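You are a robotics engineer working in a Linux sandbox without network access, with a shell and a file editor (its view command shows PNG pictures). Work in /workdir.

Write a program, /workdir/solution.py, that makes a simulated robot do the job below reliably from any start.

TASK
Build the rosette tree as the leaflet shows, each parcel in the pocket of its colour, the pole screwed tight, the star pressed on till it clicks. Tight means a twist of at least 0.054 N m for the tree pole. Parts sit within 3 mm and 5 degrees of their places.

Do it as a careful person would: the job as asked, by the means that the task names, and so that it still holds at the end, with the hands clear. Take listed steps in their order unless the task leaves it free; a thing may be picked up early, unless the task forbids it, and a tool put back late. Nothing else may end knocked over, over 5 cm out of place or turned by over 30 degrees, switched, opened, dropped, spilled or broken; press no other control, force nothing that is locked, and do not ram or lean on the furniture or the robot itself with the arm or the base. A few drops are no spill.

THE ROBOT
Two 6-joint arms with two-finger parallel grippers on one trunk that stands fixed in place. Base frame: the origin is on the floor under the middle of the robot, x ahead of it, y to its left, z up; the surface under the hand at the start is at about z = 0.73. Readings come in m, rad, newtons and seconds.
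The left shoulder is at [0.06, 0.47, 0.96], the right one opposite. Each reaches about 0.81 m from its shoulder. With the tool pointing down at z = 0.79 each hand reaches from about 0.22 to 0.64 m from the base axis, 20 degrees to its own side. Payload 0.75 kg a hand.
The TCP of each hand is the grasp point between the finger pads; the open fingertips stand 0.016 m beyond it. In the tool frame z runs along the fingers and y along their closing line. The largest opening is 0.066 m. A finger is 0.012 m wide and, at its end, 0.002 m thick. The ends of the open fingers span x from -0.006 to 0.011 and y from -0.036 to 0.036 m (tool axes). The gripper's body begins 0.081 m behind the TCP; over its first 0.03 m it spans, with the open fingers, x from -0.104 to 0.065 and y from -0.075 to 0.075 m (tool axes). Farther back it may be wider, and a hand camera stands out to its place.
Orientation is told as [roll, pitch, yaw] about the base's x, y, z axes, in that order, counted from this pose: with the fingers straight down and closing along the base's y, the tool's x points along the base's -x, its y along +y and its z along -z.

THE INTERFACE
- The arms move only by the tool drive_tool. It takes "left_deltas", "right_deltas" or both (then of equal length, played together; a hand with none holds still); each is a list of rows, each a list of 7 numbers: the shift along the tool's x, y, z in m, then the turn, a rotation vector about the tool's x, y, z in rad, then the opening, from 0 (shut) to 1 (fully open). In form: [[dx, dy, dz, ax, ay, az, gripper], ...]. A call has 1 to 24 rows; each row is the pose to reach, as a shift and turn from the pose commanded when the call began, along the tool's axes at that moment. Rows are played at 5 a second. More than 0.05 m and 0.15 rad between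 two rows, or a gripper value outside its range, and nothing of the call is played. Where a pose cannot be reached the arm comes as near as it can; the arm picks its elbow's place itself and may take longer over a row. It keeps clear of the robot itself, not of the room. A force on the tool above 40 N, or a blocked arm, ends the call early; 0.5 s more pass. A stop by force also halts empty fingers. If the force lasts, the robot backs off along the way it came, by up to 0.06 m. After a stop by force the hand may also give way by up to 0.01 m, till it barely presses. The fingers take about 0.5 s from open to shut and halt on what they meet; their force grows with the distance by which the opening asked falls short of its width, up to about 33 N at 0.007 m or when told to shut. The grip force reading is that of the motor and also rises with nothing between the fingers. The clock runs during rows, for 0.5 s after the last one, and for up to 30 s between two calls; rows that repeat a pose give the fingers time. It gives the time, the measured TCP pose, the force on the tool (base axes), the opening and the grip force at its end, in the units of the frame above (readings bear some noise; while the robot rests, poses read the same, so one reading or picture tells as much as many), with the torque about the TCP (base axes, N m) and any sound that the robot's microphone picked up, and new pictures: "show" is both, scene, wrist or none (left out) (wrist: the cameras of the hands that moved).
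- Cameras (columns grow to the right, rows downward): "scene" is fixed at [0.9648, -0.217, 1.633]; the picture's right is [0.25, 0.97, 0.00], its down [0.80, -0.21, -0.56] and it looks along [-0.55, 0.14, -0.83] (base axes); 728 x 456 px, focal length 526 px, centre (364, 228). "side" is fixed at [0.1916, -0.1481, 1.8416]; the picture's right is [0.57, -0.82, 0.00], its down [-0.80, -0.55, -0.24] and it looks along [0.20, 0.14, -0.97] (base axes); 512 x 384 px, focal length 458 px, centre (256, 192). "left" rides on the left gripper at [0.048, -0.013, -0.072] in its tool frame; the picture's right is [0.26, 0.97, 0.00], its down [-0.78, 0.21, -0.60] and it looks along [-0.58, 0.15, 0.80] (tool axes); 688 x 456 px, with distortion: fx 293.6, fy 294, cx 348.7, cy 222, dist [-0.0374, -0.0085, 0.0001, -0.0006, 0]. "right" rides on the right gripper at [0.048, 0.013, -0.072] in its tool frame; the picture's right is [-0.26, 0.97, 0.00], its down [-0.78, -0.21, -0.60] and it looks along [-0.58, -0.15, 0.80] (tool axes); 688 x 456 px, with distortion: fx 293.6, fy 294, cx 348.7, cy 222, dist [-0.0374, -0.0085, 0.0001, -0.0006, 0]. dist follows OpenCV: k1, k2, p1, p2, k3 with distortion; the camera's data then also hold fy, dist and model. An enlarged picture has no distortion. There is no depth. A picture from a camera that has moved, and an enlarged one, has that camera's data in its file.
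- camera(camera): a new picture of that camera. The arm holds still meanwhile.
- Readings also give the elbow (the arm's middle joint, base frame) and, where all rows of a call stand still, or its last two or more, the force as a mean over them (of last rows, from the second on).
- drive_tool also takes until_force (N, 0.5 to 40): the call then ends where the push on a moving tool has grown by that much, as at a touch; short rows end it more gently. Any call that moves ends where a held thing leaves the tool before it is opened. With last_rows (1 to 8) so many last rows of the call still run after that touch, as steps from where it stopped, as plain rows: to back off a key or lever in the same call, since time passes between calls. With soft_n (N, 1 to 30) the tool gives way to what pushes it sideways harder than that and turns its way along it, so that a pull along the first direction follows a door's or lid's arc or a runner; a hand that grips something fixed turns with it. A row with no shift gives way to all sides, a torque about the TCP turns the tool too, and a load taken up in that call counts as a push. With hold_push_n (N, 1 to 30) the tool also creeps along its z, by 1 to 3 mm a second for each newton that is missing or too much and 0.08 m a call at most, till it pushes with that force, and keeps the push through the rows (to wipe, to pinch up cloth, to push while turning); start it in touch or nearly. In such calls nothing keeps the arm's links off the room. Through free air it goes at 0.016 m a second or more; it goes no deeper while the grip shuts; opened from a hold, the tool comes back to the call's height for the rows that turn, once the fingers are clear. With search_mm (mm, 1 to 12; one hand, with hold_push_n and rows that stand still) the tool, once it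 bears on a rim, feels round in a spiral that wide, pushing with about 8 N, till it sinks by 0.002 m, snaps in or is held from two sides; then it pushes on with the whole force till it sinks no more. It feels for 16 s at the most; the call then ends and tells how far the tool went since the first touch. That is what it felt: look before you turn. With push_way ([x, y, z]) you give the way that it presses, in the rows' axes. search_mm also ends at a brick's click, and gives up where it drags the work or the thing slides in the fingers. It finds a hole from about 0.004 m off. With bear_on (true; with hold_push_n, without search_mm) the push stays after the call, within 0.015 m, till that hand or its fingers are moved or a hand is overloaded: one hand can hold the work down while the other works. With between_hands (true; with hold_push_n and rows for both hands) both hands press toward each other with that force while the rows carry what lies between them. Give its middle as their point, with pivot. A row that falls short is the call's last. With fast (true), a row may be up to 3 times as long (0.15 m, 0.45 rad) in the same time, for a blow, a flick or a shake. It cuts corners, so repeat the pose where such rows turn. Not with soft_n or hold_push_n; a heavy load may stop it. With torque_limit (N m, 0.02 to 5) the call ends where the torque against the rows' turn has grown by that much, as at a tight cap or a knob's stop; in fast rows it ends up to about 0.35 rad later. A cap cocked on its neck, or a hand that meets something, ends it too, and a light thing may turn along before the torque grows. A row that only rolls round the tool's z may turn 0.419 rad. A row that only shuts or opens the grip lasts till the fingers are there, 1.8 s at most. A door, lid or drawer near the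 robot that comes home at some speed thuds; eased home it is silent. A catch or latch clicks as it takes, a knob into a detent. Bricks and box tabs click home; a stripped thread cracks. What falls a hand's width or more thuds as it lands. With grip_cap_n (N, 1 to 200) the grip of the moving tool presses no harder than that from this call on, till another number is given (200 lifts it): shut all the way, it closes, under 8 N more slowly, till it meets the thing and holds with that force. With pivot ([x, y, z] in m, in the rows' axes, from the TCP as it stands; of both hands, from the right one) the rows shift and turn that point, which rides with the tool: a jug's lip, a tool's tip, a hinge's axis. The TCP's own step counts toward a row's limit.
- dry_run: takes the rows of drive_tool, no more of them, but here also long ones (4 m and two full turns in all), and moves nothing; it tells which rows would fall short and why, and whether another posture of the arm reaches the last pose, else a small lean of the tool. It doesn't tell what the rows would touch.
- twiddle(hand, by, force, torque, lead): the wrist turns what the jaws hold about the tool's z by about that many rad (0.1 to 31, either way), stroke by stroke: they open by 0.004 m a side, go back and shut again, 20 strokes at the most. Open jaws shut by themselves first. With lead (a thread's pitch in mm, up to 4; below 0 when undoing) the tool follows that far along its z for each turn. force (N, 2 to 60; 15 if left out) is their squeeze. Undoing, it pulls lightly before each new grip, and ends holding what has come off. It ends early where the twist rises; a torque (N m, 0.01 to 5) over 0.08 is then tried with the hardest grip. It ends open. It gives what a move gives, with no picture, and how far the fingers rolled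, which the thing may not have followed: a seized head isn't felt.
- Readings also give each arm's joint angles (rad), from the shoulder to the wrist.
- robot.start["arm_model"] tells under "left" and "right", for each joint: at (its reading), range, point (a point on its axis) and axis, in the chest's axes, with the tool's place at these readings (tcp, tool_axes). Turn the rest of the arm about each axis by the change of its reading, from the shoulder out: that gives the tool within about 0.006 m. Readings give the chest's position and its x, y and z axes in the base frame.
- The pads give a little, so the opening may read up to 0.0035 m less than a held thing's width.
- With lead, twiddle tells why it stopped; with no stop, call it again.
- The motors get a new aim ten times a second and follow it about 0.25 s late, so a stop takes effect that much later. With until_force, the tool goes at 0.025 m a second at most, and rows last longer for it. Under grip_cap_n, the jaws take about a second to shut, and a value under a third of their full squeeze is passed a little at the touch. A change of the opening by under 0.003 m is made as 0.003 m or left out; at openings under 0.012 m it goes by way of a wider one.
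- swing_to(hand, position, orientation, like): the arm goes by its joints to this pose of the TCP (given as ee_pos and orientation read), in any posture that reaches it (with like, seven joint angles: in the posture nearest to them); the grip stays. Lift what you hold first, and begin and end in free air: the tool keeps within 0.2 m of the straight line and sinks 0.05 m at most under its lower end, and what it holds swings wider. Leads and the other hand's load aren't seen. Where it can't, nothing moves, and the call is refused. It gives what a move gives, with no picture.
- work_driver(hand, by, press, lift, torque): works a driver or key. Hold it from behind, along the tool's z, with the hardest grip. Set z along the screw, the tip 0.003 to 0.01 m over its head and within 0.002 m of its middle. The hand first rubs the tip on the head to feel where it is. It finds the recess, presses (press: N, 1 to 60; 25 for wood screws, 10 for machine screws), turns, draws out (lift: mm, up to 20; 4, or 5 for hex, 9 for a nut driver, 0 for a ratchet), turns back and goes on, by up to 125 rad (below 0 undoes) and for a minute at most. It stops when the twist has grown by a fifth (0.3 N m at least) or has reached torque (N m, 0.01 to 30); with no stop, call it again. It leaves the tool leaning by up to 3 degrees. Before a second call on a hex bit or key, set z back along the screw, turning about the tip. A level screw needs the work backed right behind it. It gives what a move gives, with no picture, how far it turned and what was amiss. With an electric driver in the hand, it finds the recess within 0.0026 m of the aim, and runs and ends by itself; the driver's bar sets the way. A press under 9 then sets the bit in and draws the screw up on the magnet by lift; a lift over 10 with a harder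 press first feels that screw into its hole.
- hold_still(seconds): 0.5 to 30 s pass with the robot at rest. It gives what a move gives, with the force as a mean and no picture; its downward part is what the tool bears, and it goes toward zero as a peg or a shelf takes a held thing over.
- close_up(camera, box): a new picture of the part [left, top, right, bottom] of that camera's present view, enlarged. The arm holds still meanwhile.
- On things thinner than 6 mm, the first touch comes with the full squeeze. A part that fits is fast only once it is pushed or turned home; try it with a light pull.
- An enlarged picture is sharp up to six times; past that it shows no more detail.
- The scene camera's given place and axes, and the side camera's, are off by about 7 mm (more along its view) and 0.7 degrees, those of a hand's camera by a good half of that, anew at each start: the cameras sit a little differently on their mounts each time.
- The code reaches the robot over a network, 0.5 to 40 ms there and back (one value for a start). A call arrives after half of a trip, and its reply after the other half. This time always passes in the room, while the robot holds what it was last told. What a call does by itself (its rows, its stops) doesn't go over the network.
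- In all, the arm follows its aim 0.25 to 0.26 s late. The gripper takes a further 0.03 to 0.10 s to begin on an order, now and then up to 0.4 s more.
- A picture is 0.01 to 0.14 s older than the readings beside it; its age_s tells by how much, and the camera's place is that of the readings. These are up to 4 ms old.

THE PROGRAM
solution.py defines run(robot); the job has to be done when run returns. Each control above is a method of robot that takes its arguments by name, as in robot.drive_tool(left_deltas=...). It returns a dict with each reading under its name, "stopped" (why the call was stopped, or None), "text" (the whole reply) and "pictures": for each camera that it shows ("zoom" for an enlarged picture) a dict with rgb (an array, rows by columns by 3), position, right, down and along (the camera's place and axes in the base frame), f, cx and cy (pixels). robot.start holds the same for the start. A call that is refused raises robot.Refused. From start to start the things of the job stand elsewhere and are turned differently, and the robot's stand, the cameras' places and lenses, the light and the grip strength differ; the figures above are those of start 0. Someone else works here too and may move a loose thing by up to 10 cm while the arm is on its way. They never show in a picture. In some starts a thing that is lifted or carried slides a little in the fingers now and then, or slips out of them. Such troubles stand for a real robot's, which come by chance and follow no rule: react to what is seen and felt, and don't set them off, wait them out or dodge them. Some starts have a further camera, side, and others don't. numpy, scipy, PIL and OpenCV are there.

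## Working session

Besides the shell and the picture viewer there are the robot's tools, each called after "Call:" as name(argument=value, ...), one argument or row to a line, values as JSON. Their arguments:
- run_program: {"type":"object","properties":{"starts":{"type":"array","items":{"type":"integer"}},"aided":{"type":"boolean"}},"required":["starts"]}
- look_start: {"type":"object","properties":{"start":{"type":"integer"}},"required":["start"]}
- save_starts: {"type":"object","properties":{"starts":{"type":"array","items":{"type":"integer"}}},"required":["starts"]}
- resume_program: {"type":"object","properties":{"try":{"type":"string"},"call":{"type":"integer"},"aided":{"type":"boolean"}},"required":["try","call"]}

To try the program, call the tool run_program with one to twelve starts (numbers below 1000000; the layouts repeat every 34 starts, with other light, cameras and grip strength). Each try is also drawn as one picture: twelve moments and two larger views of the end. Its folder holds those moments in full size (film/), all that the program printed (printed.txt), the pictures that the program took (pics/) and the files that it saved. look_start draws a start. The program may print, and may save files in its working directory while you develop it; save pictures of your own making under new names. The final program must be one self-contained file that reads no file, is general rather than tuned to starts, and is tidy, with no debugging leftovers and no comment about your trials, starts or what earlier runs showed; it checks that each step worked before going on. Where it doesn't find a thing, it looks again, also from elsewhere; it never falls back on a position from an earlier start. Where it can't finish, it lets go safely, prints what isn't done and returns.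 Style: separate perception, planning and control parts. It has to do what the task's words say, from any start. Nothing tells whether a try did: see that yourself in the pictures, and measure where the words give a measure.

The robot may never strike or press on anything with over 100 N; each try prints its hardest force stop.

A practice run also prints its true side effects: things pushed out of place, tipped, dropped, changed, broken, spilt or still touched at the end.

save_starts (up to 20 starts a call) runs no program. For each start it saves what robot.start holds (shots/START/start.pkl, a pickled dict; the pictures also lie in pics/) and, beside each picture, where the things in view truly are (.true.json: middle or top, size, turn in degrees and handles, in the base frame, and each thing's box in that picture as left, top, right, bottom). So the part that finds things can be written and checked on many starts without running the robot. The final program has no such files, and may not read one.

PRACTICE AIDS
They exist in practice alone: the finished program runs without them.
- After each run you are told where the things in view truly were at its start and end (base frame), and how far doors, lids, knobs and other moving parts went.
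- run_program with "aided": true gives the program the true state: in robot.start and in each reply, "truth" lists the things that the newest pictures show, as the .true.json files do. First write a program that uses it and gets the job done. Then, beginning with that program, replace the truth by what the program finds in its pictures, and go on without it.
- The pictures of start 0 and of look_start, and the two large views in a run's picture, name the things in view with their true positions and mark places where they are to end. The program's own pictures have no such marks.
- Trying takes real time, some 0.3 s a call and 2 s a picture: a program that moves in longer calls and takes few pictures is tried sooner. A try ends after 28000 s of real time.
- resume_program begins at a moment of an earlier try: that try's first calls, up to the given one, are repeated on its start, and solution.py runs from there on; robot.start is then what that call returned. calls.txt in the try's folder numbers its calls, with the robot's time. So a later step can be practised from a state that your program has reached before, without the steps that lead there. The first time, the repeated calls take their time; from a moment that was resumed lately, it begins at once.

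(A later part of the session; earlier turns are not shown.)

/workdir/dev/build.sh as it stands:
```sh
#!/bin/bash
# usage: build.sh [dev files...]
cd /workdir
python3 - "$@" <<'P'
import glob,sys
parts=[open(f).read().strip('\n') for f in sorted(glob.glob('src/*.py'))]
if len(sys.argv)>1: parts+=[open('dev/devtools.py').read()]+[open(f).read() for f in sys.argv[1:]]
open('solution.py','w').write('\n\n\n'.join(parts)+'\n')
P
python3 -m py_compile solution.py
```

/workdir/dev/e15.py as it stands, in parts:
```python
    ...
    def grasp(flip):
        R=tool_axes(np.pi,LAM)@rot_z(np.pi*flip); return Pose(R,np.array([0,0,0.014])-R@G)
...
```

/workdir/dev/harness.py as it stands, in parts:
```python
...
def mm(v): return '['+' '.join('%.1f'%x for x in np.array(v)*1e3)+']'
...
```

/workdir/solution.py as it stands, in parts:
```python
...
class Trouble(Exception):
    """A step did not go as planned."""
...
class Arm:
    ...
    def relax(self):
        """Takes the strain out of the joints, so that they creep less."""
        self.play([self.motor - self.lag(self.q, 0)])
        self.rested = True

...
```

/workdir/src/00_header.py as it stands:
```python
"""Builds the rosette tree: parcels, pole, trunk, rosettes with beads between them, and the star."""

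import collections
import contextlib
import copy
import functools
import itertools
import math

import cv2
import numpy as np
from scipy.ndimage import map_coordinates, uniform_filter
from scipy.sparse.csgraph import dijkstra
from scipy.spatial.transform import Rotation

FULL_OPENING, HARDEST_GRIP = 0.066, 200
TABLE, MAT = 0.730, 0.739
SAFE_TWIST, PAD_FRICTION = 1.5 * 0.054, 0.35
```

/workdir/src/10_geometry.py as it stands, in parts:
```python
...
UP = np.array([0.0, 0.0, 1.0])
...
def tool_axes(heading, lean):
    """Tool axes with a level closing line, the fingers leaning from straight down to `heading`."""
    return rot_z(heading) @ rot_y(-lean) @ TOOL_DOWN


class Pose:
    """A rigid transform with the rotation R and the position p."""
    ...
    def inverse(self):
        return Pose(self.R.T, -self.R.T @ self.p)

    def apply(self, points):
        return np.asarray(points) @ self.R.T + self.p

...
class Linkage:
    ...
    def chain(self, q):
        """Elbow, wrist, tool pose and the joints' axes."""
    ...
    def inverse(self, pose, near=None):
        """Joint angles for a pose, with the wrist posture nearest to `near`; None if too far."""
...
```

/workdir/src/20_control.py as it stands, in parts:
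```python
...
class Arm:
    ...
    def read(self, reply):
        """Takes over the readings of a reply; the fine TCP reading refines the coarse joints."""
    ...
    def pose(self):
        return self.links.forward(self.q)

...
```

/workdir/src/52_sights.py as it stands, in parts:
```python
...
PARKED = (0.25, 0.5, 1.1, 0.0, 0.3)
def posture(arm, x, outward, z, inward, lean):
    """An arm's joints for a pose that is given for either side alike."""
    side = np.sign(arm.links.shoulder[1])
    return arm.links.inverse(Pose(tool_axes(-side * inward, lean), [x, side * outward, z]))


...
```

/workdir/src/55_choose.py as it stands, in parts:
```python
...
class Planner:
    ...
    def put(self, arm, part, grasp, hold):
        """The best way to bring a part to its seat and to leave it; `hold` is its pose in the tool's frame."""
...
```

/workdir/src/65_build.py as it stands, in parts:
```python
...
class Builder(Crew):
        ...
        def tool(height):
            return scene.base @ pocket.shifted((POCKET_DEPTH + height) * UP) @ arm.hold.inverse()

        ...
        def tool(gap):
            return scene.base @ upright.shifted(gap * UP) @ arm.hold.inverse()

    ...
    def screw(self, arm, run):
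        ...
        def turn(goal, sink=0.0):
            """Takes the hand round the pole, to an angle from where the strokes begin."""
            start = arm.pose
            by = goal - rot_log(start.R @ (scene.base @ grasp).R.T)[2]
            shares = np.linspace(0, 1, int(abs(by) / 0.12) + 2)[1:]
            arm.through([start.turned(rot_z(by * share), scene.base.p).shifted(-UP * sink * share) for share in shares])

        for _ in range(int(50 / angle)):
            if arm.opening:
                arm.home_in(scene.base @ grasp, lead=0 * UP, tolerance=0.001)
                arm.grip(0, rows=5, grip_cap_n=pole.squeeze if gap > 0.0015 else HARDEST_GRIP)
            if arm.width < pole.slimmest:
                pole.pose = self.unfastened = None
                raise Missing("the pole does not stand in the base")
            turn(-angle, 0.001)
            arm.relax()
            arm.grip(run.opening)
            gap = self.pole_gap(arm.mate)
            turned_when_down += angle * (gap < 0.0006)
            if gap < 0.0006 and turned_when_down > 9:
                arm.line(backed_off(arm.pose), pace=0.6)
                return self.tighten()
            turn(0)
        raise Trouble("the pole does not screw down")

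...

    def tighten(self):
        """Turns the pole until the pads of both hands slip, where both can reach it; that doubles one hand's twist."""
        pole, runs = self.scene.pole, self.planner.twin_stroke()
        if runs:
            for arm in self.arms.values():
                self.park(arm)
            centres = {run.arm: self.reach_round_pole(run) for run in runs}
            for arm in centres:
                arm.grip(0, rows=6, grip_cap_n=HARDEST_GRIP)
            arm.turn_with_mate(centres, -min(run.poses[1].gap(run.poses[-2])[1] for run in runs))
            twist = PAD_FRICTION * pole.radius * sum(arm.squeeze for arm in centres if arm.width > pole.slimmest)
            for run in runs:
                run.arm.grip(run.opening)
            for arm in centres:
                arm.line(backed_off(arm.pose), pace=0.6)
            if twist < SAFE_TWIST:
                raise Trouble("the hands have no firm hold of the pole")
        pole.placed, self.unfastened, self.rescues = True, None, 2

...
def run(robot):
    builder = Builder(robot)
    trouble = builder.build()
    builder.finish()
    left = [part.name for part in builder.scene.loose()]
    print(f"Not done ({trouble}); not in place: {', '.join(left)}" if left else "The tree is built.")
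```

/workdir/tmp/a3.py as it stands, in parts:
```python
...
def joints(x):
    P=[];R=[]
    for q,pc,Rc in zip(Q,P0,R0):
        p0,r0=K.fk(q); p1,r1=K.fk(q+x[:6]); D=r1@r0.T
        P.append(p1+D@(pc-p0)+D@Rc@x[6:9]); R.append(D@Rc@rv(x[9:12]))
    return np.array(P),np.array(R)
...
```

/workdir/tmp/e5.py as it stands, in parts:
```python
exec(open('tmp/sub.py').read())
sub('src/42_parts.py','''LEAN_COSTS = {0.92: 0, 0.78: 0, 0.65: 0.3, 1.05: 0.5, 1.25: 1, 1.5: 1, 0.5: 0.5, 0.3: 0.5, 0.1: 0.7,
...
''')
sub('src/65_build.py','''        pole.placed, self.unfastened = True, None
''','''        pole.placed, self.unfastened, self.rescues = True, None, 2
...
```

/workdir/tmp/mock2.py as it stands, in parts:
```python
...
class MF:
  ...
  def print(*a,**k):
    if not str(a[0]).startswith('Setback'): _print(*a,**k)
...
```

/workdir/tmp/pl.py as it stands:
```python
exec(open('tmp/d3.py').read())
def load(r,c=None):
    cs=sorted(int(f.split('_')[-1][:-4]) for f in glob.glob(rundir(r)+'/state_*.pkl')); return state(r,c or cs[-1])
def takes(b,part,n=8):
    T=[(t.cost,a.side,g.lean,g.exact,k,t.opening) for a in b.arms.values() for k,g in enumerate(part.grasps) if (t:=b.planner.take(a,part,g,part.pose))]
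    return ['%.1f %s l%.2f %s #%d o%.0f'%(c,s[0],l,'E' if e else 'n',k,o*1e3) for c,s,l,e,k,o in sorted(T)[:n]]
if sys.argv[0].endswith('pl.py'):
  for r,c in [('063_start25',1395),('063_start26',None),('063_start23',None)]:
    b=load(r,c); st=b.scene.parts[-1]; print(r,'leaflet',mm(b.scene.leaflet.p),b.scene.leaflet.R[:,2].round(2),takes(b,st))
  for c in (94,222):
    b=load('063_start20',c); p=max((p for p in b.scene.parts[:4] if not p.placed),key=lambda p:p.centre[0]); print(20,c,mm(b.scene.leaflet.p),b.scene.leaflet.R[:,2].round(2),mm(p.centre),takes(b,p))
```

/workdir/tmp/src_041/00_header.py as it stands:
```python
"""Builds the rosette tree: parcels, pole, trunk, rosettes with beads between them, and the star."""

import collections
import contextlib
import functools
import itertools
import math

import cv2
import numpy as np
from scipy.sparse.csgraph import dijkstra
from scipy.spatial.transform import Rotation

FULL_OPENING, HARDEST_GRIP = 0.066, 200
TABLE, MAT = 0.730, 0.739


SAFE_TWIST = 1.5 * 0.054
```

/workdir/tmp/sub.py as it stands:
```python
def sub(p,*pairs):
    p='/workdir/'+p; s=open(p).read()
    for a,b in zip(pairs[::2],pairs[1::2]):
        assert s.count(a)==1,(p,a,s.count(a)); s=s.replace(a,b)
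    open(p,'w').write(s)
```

```bash
cd /workdir && grep -n -i -E "snap" runs/065_start222/calls.* | cut -c1-200; for r in 32 222; do grep -n -B6 -A8 "is not in the hand" runs/065_start$r/log.txt | cut -c1-140; done; grep -c -i thud runs/065_*/calls.log | tr '\n' ' '; sed -n 255,357p runs/065_start211/log.txt | grep -E "GAP|TROUBLE" | cut -c1-80 | tr '\n' ';'; cat > tmp/t7.py <<'E'
exec(open('tmp/pl.py').read())
b=load('065_start211',653); S=b.scene; a=b.arms['left']; K=a.links
print('base',mm(S.base.p),'shoulder',mm(K.shoulder),{k:v for k,v in vars(K).items() if np.isscalar(v)},K.limits.round(2).tolist())
for depth in (15,25,60,105):
  for lean in (1.4,1.5,1.57,1.65,1.75):
    best=[]
    for h in np.radians(np.arange(-80,-30,1.0)):
        R=tool_axes(h,lean); t=Pose(R,S.pole.pose.p-UP*depth/1000-R@np.array([3.5,1,12])/1000)
        q0=posture(a,*PARKED); e,w,tool,_=K.chain(q0); wl=tool.inverse().apply(w)
        best.append((np.linalg.norm(t.apply(wl)-K.shoulder),round(np.degrees(h))))
    print(depth,lean,'%.4f %d'%min(best),end=' | ')
  print()
print(max(np.linalg.norm(K.chain(np.r_[0,0.5,x,0,0,0])[1]-K.shoulder) for x in np.linspace(*K.limits[2],300)))
E
python3 tmp/t7.py; grep -n "class Linkage" -A75 src/10_geometry.py
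```

```text
runs/065_start222/calls.log:1638:#1638 drive_tool {'right_deltas': 2} | t: 2156.2 ; right joints allow a turn about the tool's z of: [4.538, -1.571] ; heard: snap
451-#876 1691s       tinted 0.86
452-#877 1692s       nudge [-1.2 -1.0 -0.9] step [-20.0 12.3 -21.8 -127.1 -6.4 43.0] err [-1.2 -0.2 1.2 -1.8 1.4 1.9]
453-#878 1693s       nudge [0.1 0.4 -0.6] step [-3.7 6.5 -10.4 -31.5 -3.6 24.9] err [2.2 1.0 -1.4 3.5 3.5 -4.8]
454-#879 1693s       nudge [0.7 -0.4 -0.1] step [-3.6 2.7 -1.6 -11.5 -4.4 11.0] err [-0.0 0.3 -2.6 -1.2 3.8 -0.6]
455-#882 1698s    grip 0.0206 1.7
456-#883 1700s DELIVER huge cream rosette 5
457:#885 1704s TROUBLE the huge cream rosette is not in the hand
458-#885 1704s RECOVER
459-#897 1718s    g94 check_lying huge_cream_rosette n2 sup 0.37 d [8.1 -7.9 22.8] [3.5 16.4 -2.1]
460-#897 1718s       tinted 0.15
461-#897 1718s TROUBLE the huge cream rosette does not lie as it was seen
462-#905 1730s    g95 check_lying huge_cream_rosette n2 sup 0.33 d [-7.0 -6.5 0.2] [14.2 -0.3 0.1]
463-#905 1730s       tinted 0.09
464-#905 1730s TROUBLE the huge cream rosette does not lie as it was seen
465-#1005 1805s SURVEY missing: []
704-#1152 2350s    ENTRY depth 2.3 off 0.6 tilt 3 slip [-0.4 0.0 -0.2]
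705-#1153 2355s       nudge [-0.9 0.5 -1.9] step [1.5 2.5 5.7 2.7 -9.0 -3.6] err [-0.6 -3.4 12.8 7.5 -8.2 -3.3]
706-#1154 2360s       nudge [-1.1 0.4 -0.4] step [0.7 3.6 -6.0 -1.4 1.1 -4.1] err [-0.3 -3.3 5.8 -1.7 -0.8 -3.0]
707-#1155 2364s       nudge [-0.7 0.3 -1.8] step [0.0 3.6 -4.9 2.7 0.0 1.5] err [0.1 0.0 3.5 -2.8 -0.1 7.5]
708-#1157 2372s    g149 enter medium_cream_rosette n1 sup 0.77 d [-0.6 -2.7 0.4] [-0.5 -2.9 1.0]
709-#1157 2372s    ENTRY depth 10.6 off 1.0 tilt 3 slip [-0.1 -0.0 -0.2]
710:#1159 2400s TROUBLE the medium cream rosette is not in the hand
711-#1159 2400s RECOVER
712-#1172 2420s    g150 check_lying medium_cream_rosette n2 sup 0.52 d [3.1 1.1 -0.8] [2.4 -0.5 2.6]
713-#1172 2420s       tinted 0.88
714-#1172 2421s ERRAND red bead left lean 0.92 cost 0.2 at [565.2 365.2 742.9] 
715-#1177 2428s    g151 check_lying red_bead n1 sup 0.89 d [-1.5 0.6 1.8] [-0.0 -0.0 0.9]
716-#1177 2428s       tinted 0.65
717-#1180 2431s       nudge [-2.0 0.3 -0.8] step [1.0 19.3 -9.9 -8.5 -10.5 6.6] err [-1.3 -1.7 7.0 -9.4 0.2 12.6]
718-#1182 2433s    g152 check_lying red_bead n2 sup 0.92 d [0.6 -0.0 -0.4] [-0.0 -0.1 0.7]
runs/065_start205/calls.log:0 runs/065_start209/calls.log:0 runs/065_start210/calls.log:0 runs/065_start211/calls.log:0 runs/065_start216/calls.log:0 runs/065_start217/calls.log:0 runs/065_start220/calls.log:0 runs/065_start222/calls.log:0 runs/065_start30/calls.log:0 runs/065_start31/calls.log:0 runs/065_start32/calls.log:0 runs/065_start33/calls.log:0 #479 1082s    GAP 0.10;#491 1110s    GAP -0.20;#501 1138s    GAP 0.20;#503 1140s TROUBLE a pose is out of the right arm's reach;#530 1186s    GAP 0.00;#539 1215s    GAP 0.00;#548 1242s    GAP -0.10;#557 1269s    GAP 0.00;#566 1298s    GAP 0.00;#575 1324s    GAP -0.20;#577 1326s TROUBLE a pose is out of the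 right arm's reach;#603 1370s    GAP -0.20;#612 1398s    GAP -0.20;#621 1426s    GAP -0.20;#630 1455s    GAP -0.20;#642 1486s    GAP -0.20;#652 1514s    GAP -0.20;base [525.1 -210.0 762.4] shoulder [60.0 470.0 960.0] {'forearm': np.float64(0.2999570969322113), 'hand': np.float64(0.19972323350076224)} [[-2.95, 2.95], [-1.72, 1.2], [0.13, 3.01], [-2.95, 2.95], [-1.73, 2.1], [-2.95, 2.95]]
15 1.4 0.6186 -56 | 15 1.5 0.6141 -56 | 15 1.57 0.6127 -56 | 15 1.65 0.6127 -56 | 15 1.75 0.6153 -56 | 
25 1.4 0.6178 -56 | 25 1.5 0.6136 -56 | 25 1.57 0.6124 -56 | 25 1.65 0.6127 -56 | 25 1.75 0.6157 -56 | 
60 1.4 0.6161 -56 | 60 1.5 0.6132 -56 | 60 1.57 0.6128 -56 | 60 1.65 0.6141 -56 | 60 1.75 0.6182 -56 | 
105 1.4 0.6169 -56 | 105 1.5 0.6155 -56 | 105 1.57 0.6162 -56 | 105 1.65 0.6187 -56 | 105 1.75 0.6243 -56 | 
0.6058245869911483
87:class Linkage:
88-    """One arm's kinematics. Joints: waist, shoulder, elbow, forearm roll, wrist pitch, roll."""
89-
90-    JOINTS = [0, 1, 3, 4, 5, 6]
91-
92-    def __init__(self, model, chest):
93-        points = np.array(model["point"])[self.JOINTS]
94-        axes = np.array(model["axis"])[self.JOINTS]
95-        forearm, hand = points[4] - points[2], np.array(model["tcp"]) - points[4]
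96-        self.signs = np.sign([axes[0, 2], 1, 1, axes[3] @ forearm, 1, axes[5] @ hand])
97-        at = self.from_readings(model["at"])
98-        self.shoulder = points[1] + np.round(chest, 2)
99-        self.upper = (rot_z(at[0]) @ rot_y(at[1])).T @ (points[2] - points[1]) * [1, 0, 1]
100-        self.forearm, self.hand = np.linalg.norm(forearm), np.linalg.norm(hand)
101-        self.limits = np.sort(np.array(model["range"])[self.JOINTS] * self.signs[:, None]) + [0.1, -0.1]
102-        self.limits[1, 1] += 0.075
103-
104-    def from_readings(self, angles):
105-        return np.array(angles)[self.JOINTS] * self.signs
106-
107-    def to_readings(self, q):
108-        return np.insert(q * self.signs, 2, 0.0).tolist()
109-
110-    def within_limits(self, q):
111-        return bool(((q > self.limits[:, 0]) & (q < self.limits[:, 1])).all())
112-
113-    def chain(self, q):
114-        """Elbow, wrist, tool pose and the joints' axes."""
115-        waist = rot_z(q[0])
116-        fore = waist @ rot_y(q[1] + q[2])
117-        rolled = fore @ rot_z(q[3])
118-        R = rolled @ rot_y(q[4]) @ rot_z(q[5])
119-        elbow = self.shoulder + waist @ rot_y(q[1]) @ self.upper
120-        wrist = elbow + self.forearm * fore[:, 2]
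121-        axes = np.array([UP, waist[:, 1], waist[:, 1], fore[:, 2], rolled[:, 1], R[:, 2]])
122-        return elbow, wrist, Pose(R, wrist + self.hand * R[:, 2]), axes
123-
124-    def forward(self, q):
125-        return self.chain(q)[2]
126-
127-    def jacobian(self, q):
128-        elbow, wrist, tool, axes = self.chain(q)
129-        origins = np.array([self.shoulder, self.shoulder, elbow, wrist, wrist, wrist])
130-        return np.vstack([np.cross(axes, tool.p - origins).T, axes.T])
131-
132-    def inverse(self, pose, near=None):
133-        """Joint angles for a pose, with the wrist posture nearest to `near`; None if too far."""
134-        x, y, z = pose.p - self.hand * pose.R[:, 2] - self.shoulder
135-        upper, crook = math.hypot(self.upper[0], self.upper[2]), math.atan2(*self.upper[::2])
136-        cosine = (x * x + y * y + z * z - upper ** 2 - self.forearm ** 2) / (2 * upper * self.forearm)
137-        if abs(cosine) >= 1:
138-            return None
139-        bend = math.acos(cosine)
140-        rise = math.atan2(self.forearm * math.sin(bend), upper + self.forearm * cosine)
141-        arm = [math.atan2(y, x), math.atan2(math.hypot(x, y), z) - rise - crook, bend + crook]
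142-        rest = (rot_z(arm[0]) @ rot_y(arm[1] + arm[2])).T @ pose.R
143-        roll, pitch = math.atan2(rest[1, 2], rest[0, 2]), math.acos(min(1.0, max(-1.0, rest[2, 2])))
144-        if abs(wrap(roll - (0.0 if near is None else near[3]))) > np.pi / 2:
145-            roll, pitch = wrap(roll + np.pi), -pitch
146-        last = (rot_z(roll) @ rot_y(pitch)).T @ rest
147-        return np.array(arm + [roll, pitch, math.atan2(last[1, 0], last[0, 0])])
```

```bash
cd /workdir && grep -h -i "out of reach" runs/065_*/calls.log | cut -c1-420; grep -n -B7 "out of the right" runs/065_start205/log.txt | cut -c1-170; sed -n 498,504p runs/065_start211/calls.log | cut -c1-200; cat > tmp/t8.py <<'E'
exec(open('tmp/pl.py').read())
for r,c in (('065_start211',319),):
    b=load(r,c); a=b.holder; run=b.planner.put(a,a.part,b.taken.grasp.firm,a.hold); print(run.cost); print(run.joints.round(2))
E
python3 tmp/t8.py
```

```text
#505 drive_tool {'right_deltas': 2} | t: 739.5 ; right hand out of reach, approached as far as the arm can: row 1 (row 1: joint 2 at its end (1 is at the shoulder); short by 0.004 m and 0.0 rad) ; right joints allow a turn about the tool's z of: [1.571, -4.363]
#502 drive_tool {'right_deltas': 4} | t: 713.6 ; right hand out of reach, approached as far as the arm can: row 3 (row 3: the arm would meet the other arm; short by 0.014 m and 0.0 rad) ; right joints allow a turn about the tool's z of: [4.014, -1.92]
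#576 drive_tool {'right_deltas': 4} | t: 848.2 ; right hand out of reach, approached as far as the arm can: row 3 (row 3: the arm would meet the other arm; short by 0.013 m and 0.0 rad) ; right joints allow a turn about the tool's z of: [4.014, -1.92]
265-#497 1139s    g56 check_lying brown_trunk n1 sup 0.79 d [0.2 0.5 0.5] [-0.0 -0.1 -4.9]
266-#497 1139s       tinted 0.75
267-#500 1141s       nudge [-0.6 -1.2 -0.2] step [-0.7 17.4 -16.4 -6.8 -2.6 7.2] err [-0.6 -6.1 12.7 -5.3 -3.7 7.9]
268-#502 1144s    g57 check_lying brown_trunk n2 sup 0.80 d [-0.1 0.2 0.2] [0.1 -0.3 -6.7]
269-#502 1144s       tinted 0.59
270-#503 1146s       nudge [-2.5 -0.6 -3.2] step [23.6 65.7 -120.1 10.2 121.4 49.2] err [0.6 7.6 -6.9 5.4 0.4 0.6]
271-#504 1146s       nudge [-2.1 -0.9 -1.2] step [0.5 18.7 -40.6 7.4 22.1 -20.4] err [-0.3 -17.8 39.7 -13.3 -20.3 20.8]
272:#506 1147s TROUBLE a pose is out of the right arm's reach
#498 drive_tool {'right_deltas': 21} | t: 708.2 ; right joints allow a turn about the tool's z of: [4.014, -2.094]
#499 drive_tool {'right_deltas': 1} | t: 709.0 ; right joints allow a turn about the tool's z of: [4.014, -2.094]
#500 drive_tool {'right_deltas': 3} | t: 710.3 ; right joints allow a turn about the tool's z of: [4.014, -2.094]
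#501 close_up {'camera': 'left', 'box': [289, 22, 404, 98]} | 5.69 times; it has an f, cx and cy of its own
#502 drive_tool {'right_deltas': 4} | t: 713.6 ; right hand out of reach, approached as far as the arm can: row 3 (row 3: the arm would meet the other arm; short by 0.014 m and 0.0 rad) ; right joints
#503 swing_to {'hand': 'right', 'position': [0.5002971096304522, -0.19145611088511186, 0.9053494626208347], 'orientation': [-0.022145209335506844, -1.3683935316901976, -0.8101423661993905], 'like': [0
#504 drive_tool {'left_deltas': 4} | t: 715.7 ; left joints allow a turn about the tool's z of: [4.538, -1.396]
0.022312707915056282
[[ 0.34  0.41  2.13 -0.58 -0.88  0.33]
 [ 0.34  0.53  2.12 -0.54 -0.98  0.25]
 [ 0.5   0.51  2.17 -0.04 -0.95  0.02]
 [ 0.65  0.52  2.14  0.47 -0.97 -0.2 ]
 [ 0.78  0.57  2.02  0.93 -1.04 -0.43]
 [ 0.86  0.65  1.84  1.3  -1.17 -0.63]
 [ 0.89  0.76  1.6   1.58 -1.35 -0.79]
 [ 0.9   0.9   1.3   1.77 -1.56 -0.93]]
```

```bash
cd /workdir && cat > tmp/e6.py <<'E'
exec(open('tmp/sub.py').read())
sub('src/00_header.py','SAFE_TWIST, PAD_FRICTION = 1.5 * 0.054, 0.35','TIGHT, PAD_FRICTION = 0.054, 0.38')
sub('src/65_build.py','''            turn(-angle, 0.001)
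            arm.relax()
''','''            turn(-angle, 0.001)
            squeeze = arm.squeeze
            arm.relax()
''','''                return self.tighten()
''','''                return self.tighten(squeeze)
''','''    def tighten(self):
        """Turns the pole until the pads of both hands slip, where both can reach it; that doubles one hand's twist."""
''','''    def tighten(self, squeeze):
        """Turns the pole until the pads of both hands slip, where both can reach it; that doubles one hand's twist.

        `squeeze` is the grip with which one hand has turned it so far.
        """
''','''            twist = PAD_FRICTION * pole.radius * sum(arm.squeeze for arm in centres if arm.width > pole.slimmest)
''','''            squeeze = sum(arm.squeeze for arm in centres if arm.width > pole.slimmest)
''','''            if twist < SAFE_TWIST:
                raise Trouble("the hands have no firm hold of the pole")
''','''        twist = PAD_FRICTION * pole.radius * squeeze
        if runs and twist < 1.35 * TIGHT:
            raise Trouble("the hands have no firm hold of the pole")
        print(f"The pole is screwed in with about {twist:.3f} N m{', which may not be tight' * bool(twist < TIGHT)}.")
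''')
E
python3 tmp/e6.py && dev/build.sh dev/harness.py && OMP_NUM_THREADS=1 timeout 500 python3 tmp/mock2.py L7 L2; dev/build.sh && awk 'length>120{print FILENAME": "FNR}' solution.py; grep -n -i -E "start [0-9]|trial|debug|pickle|open\(|earlier run|TODO" solution.py; grep -n "^ *#" solution.py | grep -v "=====" | cut -c1-110; grep "grip 0.00" runs/065_start211/log.txt | tail -2; md5sum solution.py; rm -rf src_bak_066; cp -r src src_bak_066; df -h /workdir | tail -1
```

```text
The pole is screwed in with about 0.063 N m.
L7 base [ 524. -210.] left 0 cpu 42 T:onehand giar:L5*
The pole is screwed in with about 0.125 N m.
L2 base [524.  -9.] left 0 cpu 60 blup:R11*
22:# Geometry and kinematics
171:# The shapes of the parts and of the hand
281:# Each part's frame lies in the middle of its top; the star's at the mouth of its socket.
365:# Control
410:    # ----- readings
457:    # ----- moves
629:    # ----- the hand's camera
661:# Perception: pictures and self-calibration
803:# Perception: fitting a shape's edges to pictures
944:# Perception: colours on and over the table
1135:# The parts and where they are believed to be
1432:# Perception: finding things
1644:# Perception: measuring things from close by
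1801:# Planning: free room and routes
1931:# Planning: where to look from
2005:# Planning: which hand takes and puts a part, and how
2211:# Control: getting about, looking, taking and letting go
2253:    # ----- surveys
2288:    # ----- taking and letting go
2390:# Control: building the tree
2409:    # ----- checks
2456:    # ----- the parcels
2485:    # ----- the pole
2611:    # ----- what goes onto the pole
2723:    # ----- the job
#638 1465s    grip 0.0085 28.8
#648 1496s    grip 0.0081 28.7
626daa14dffbb008dbe28846640f807f  solution.py
/dev/vda        252G  8.5G   73G  11% /
```

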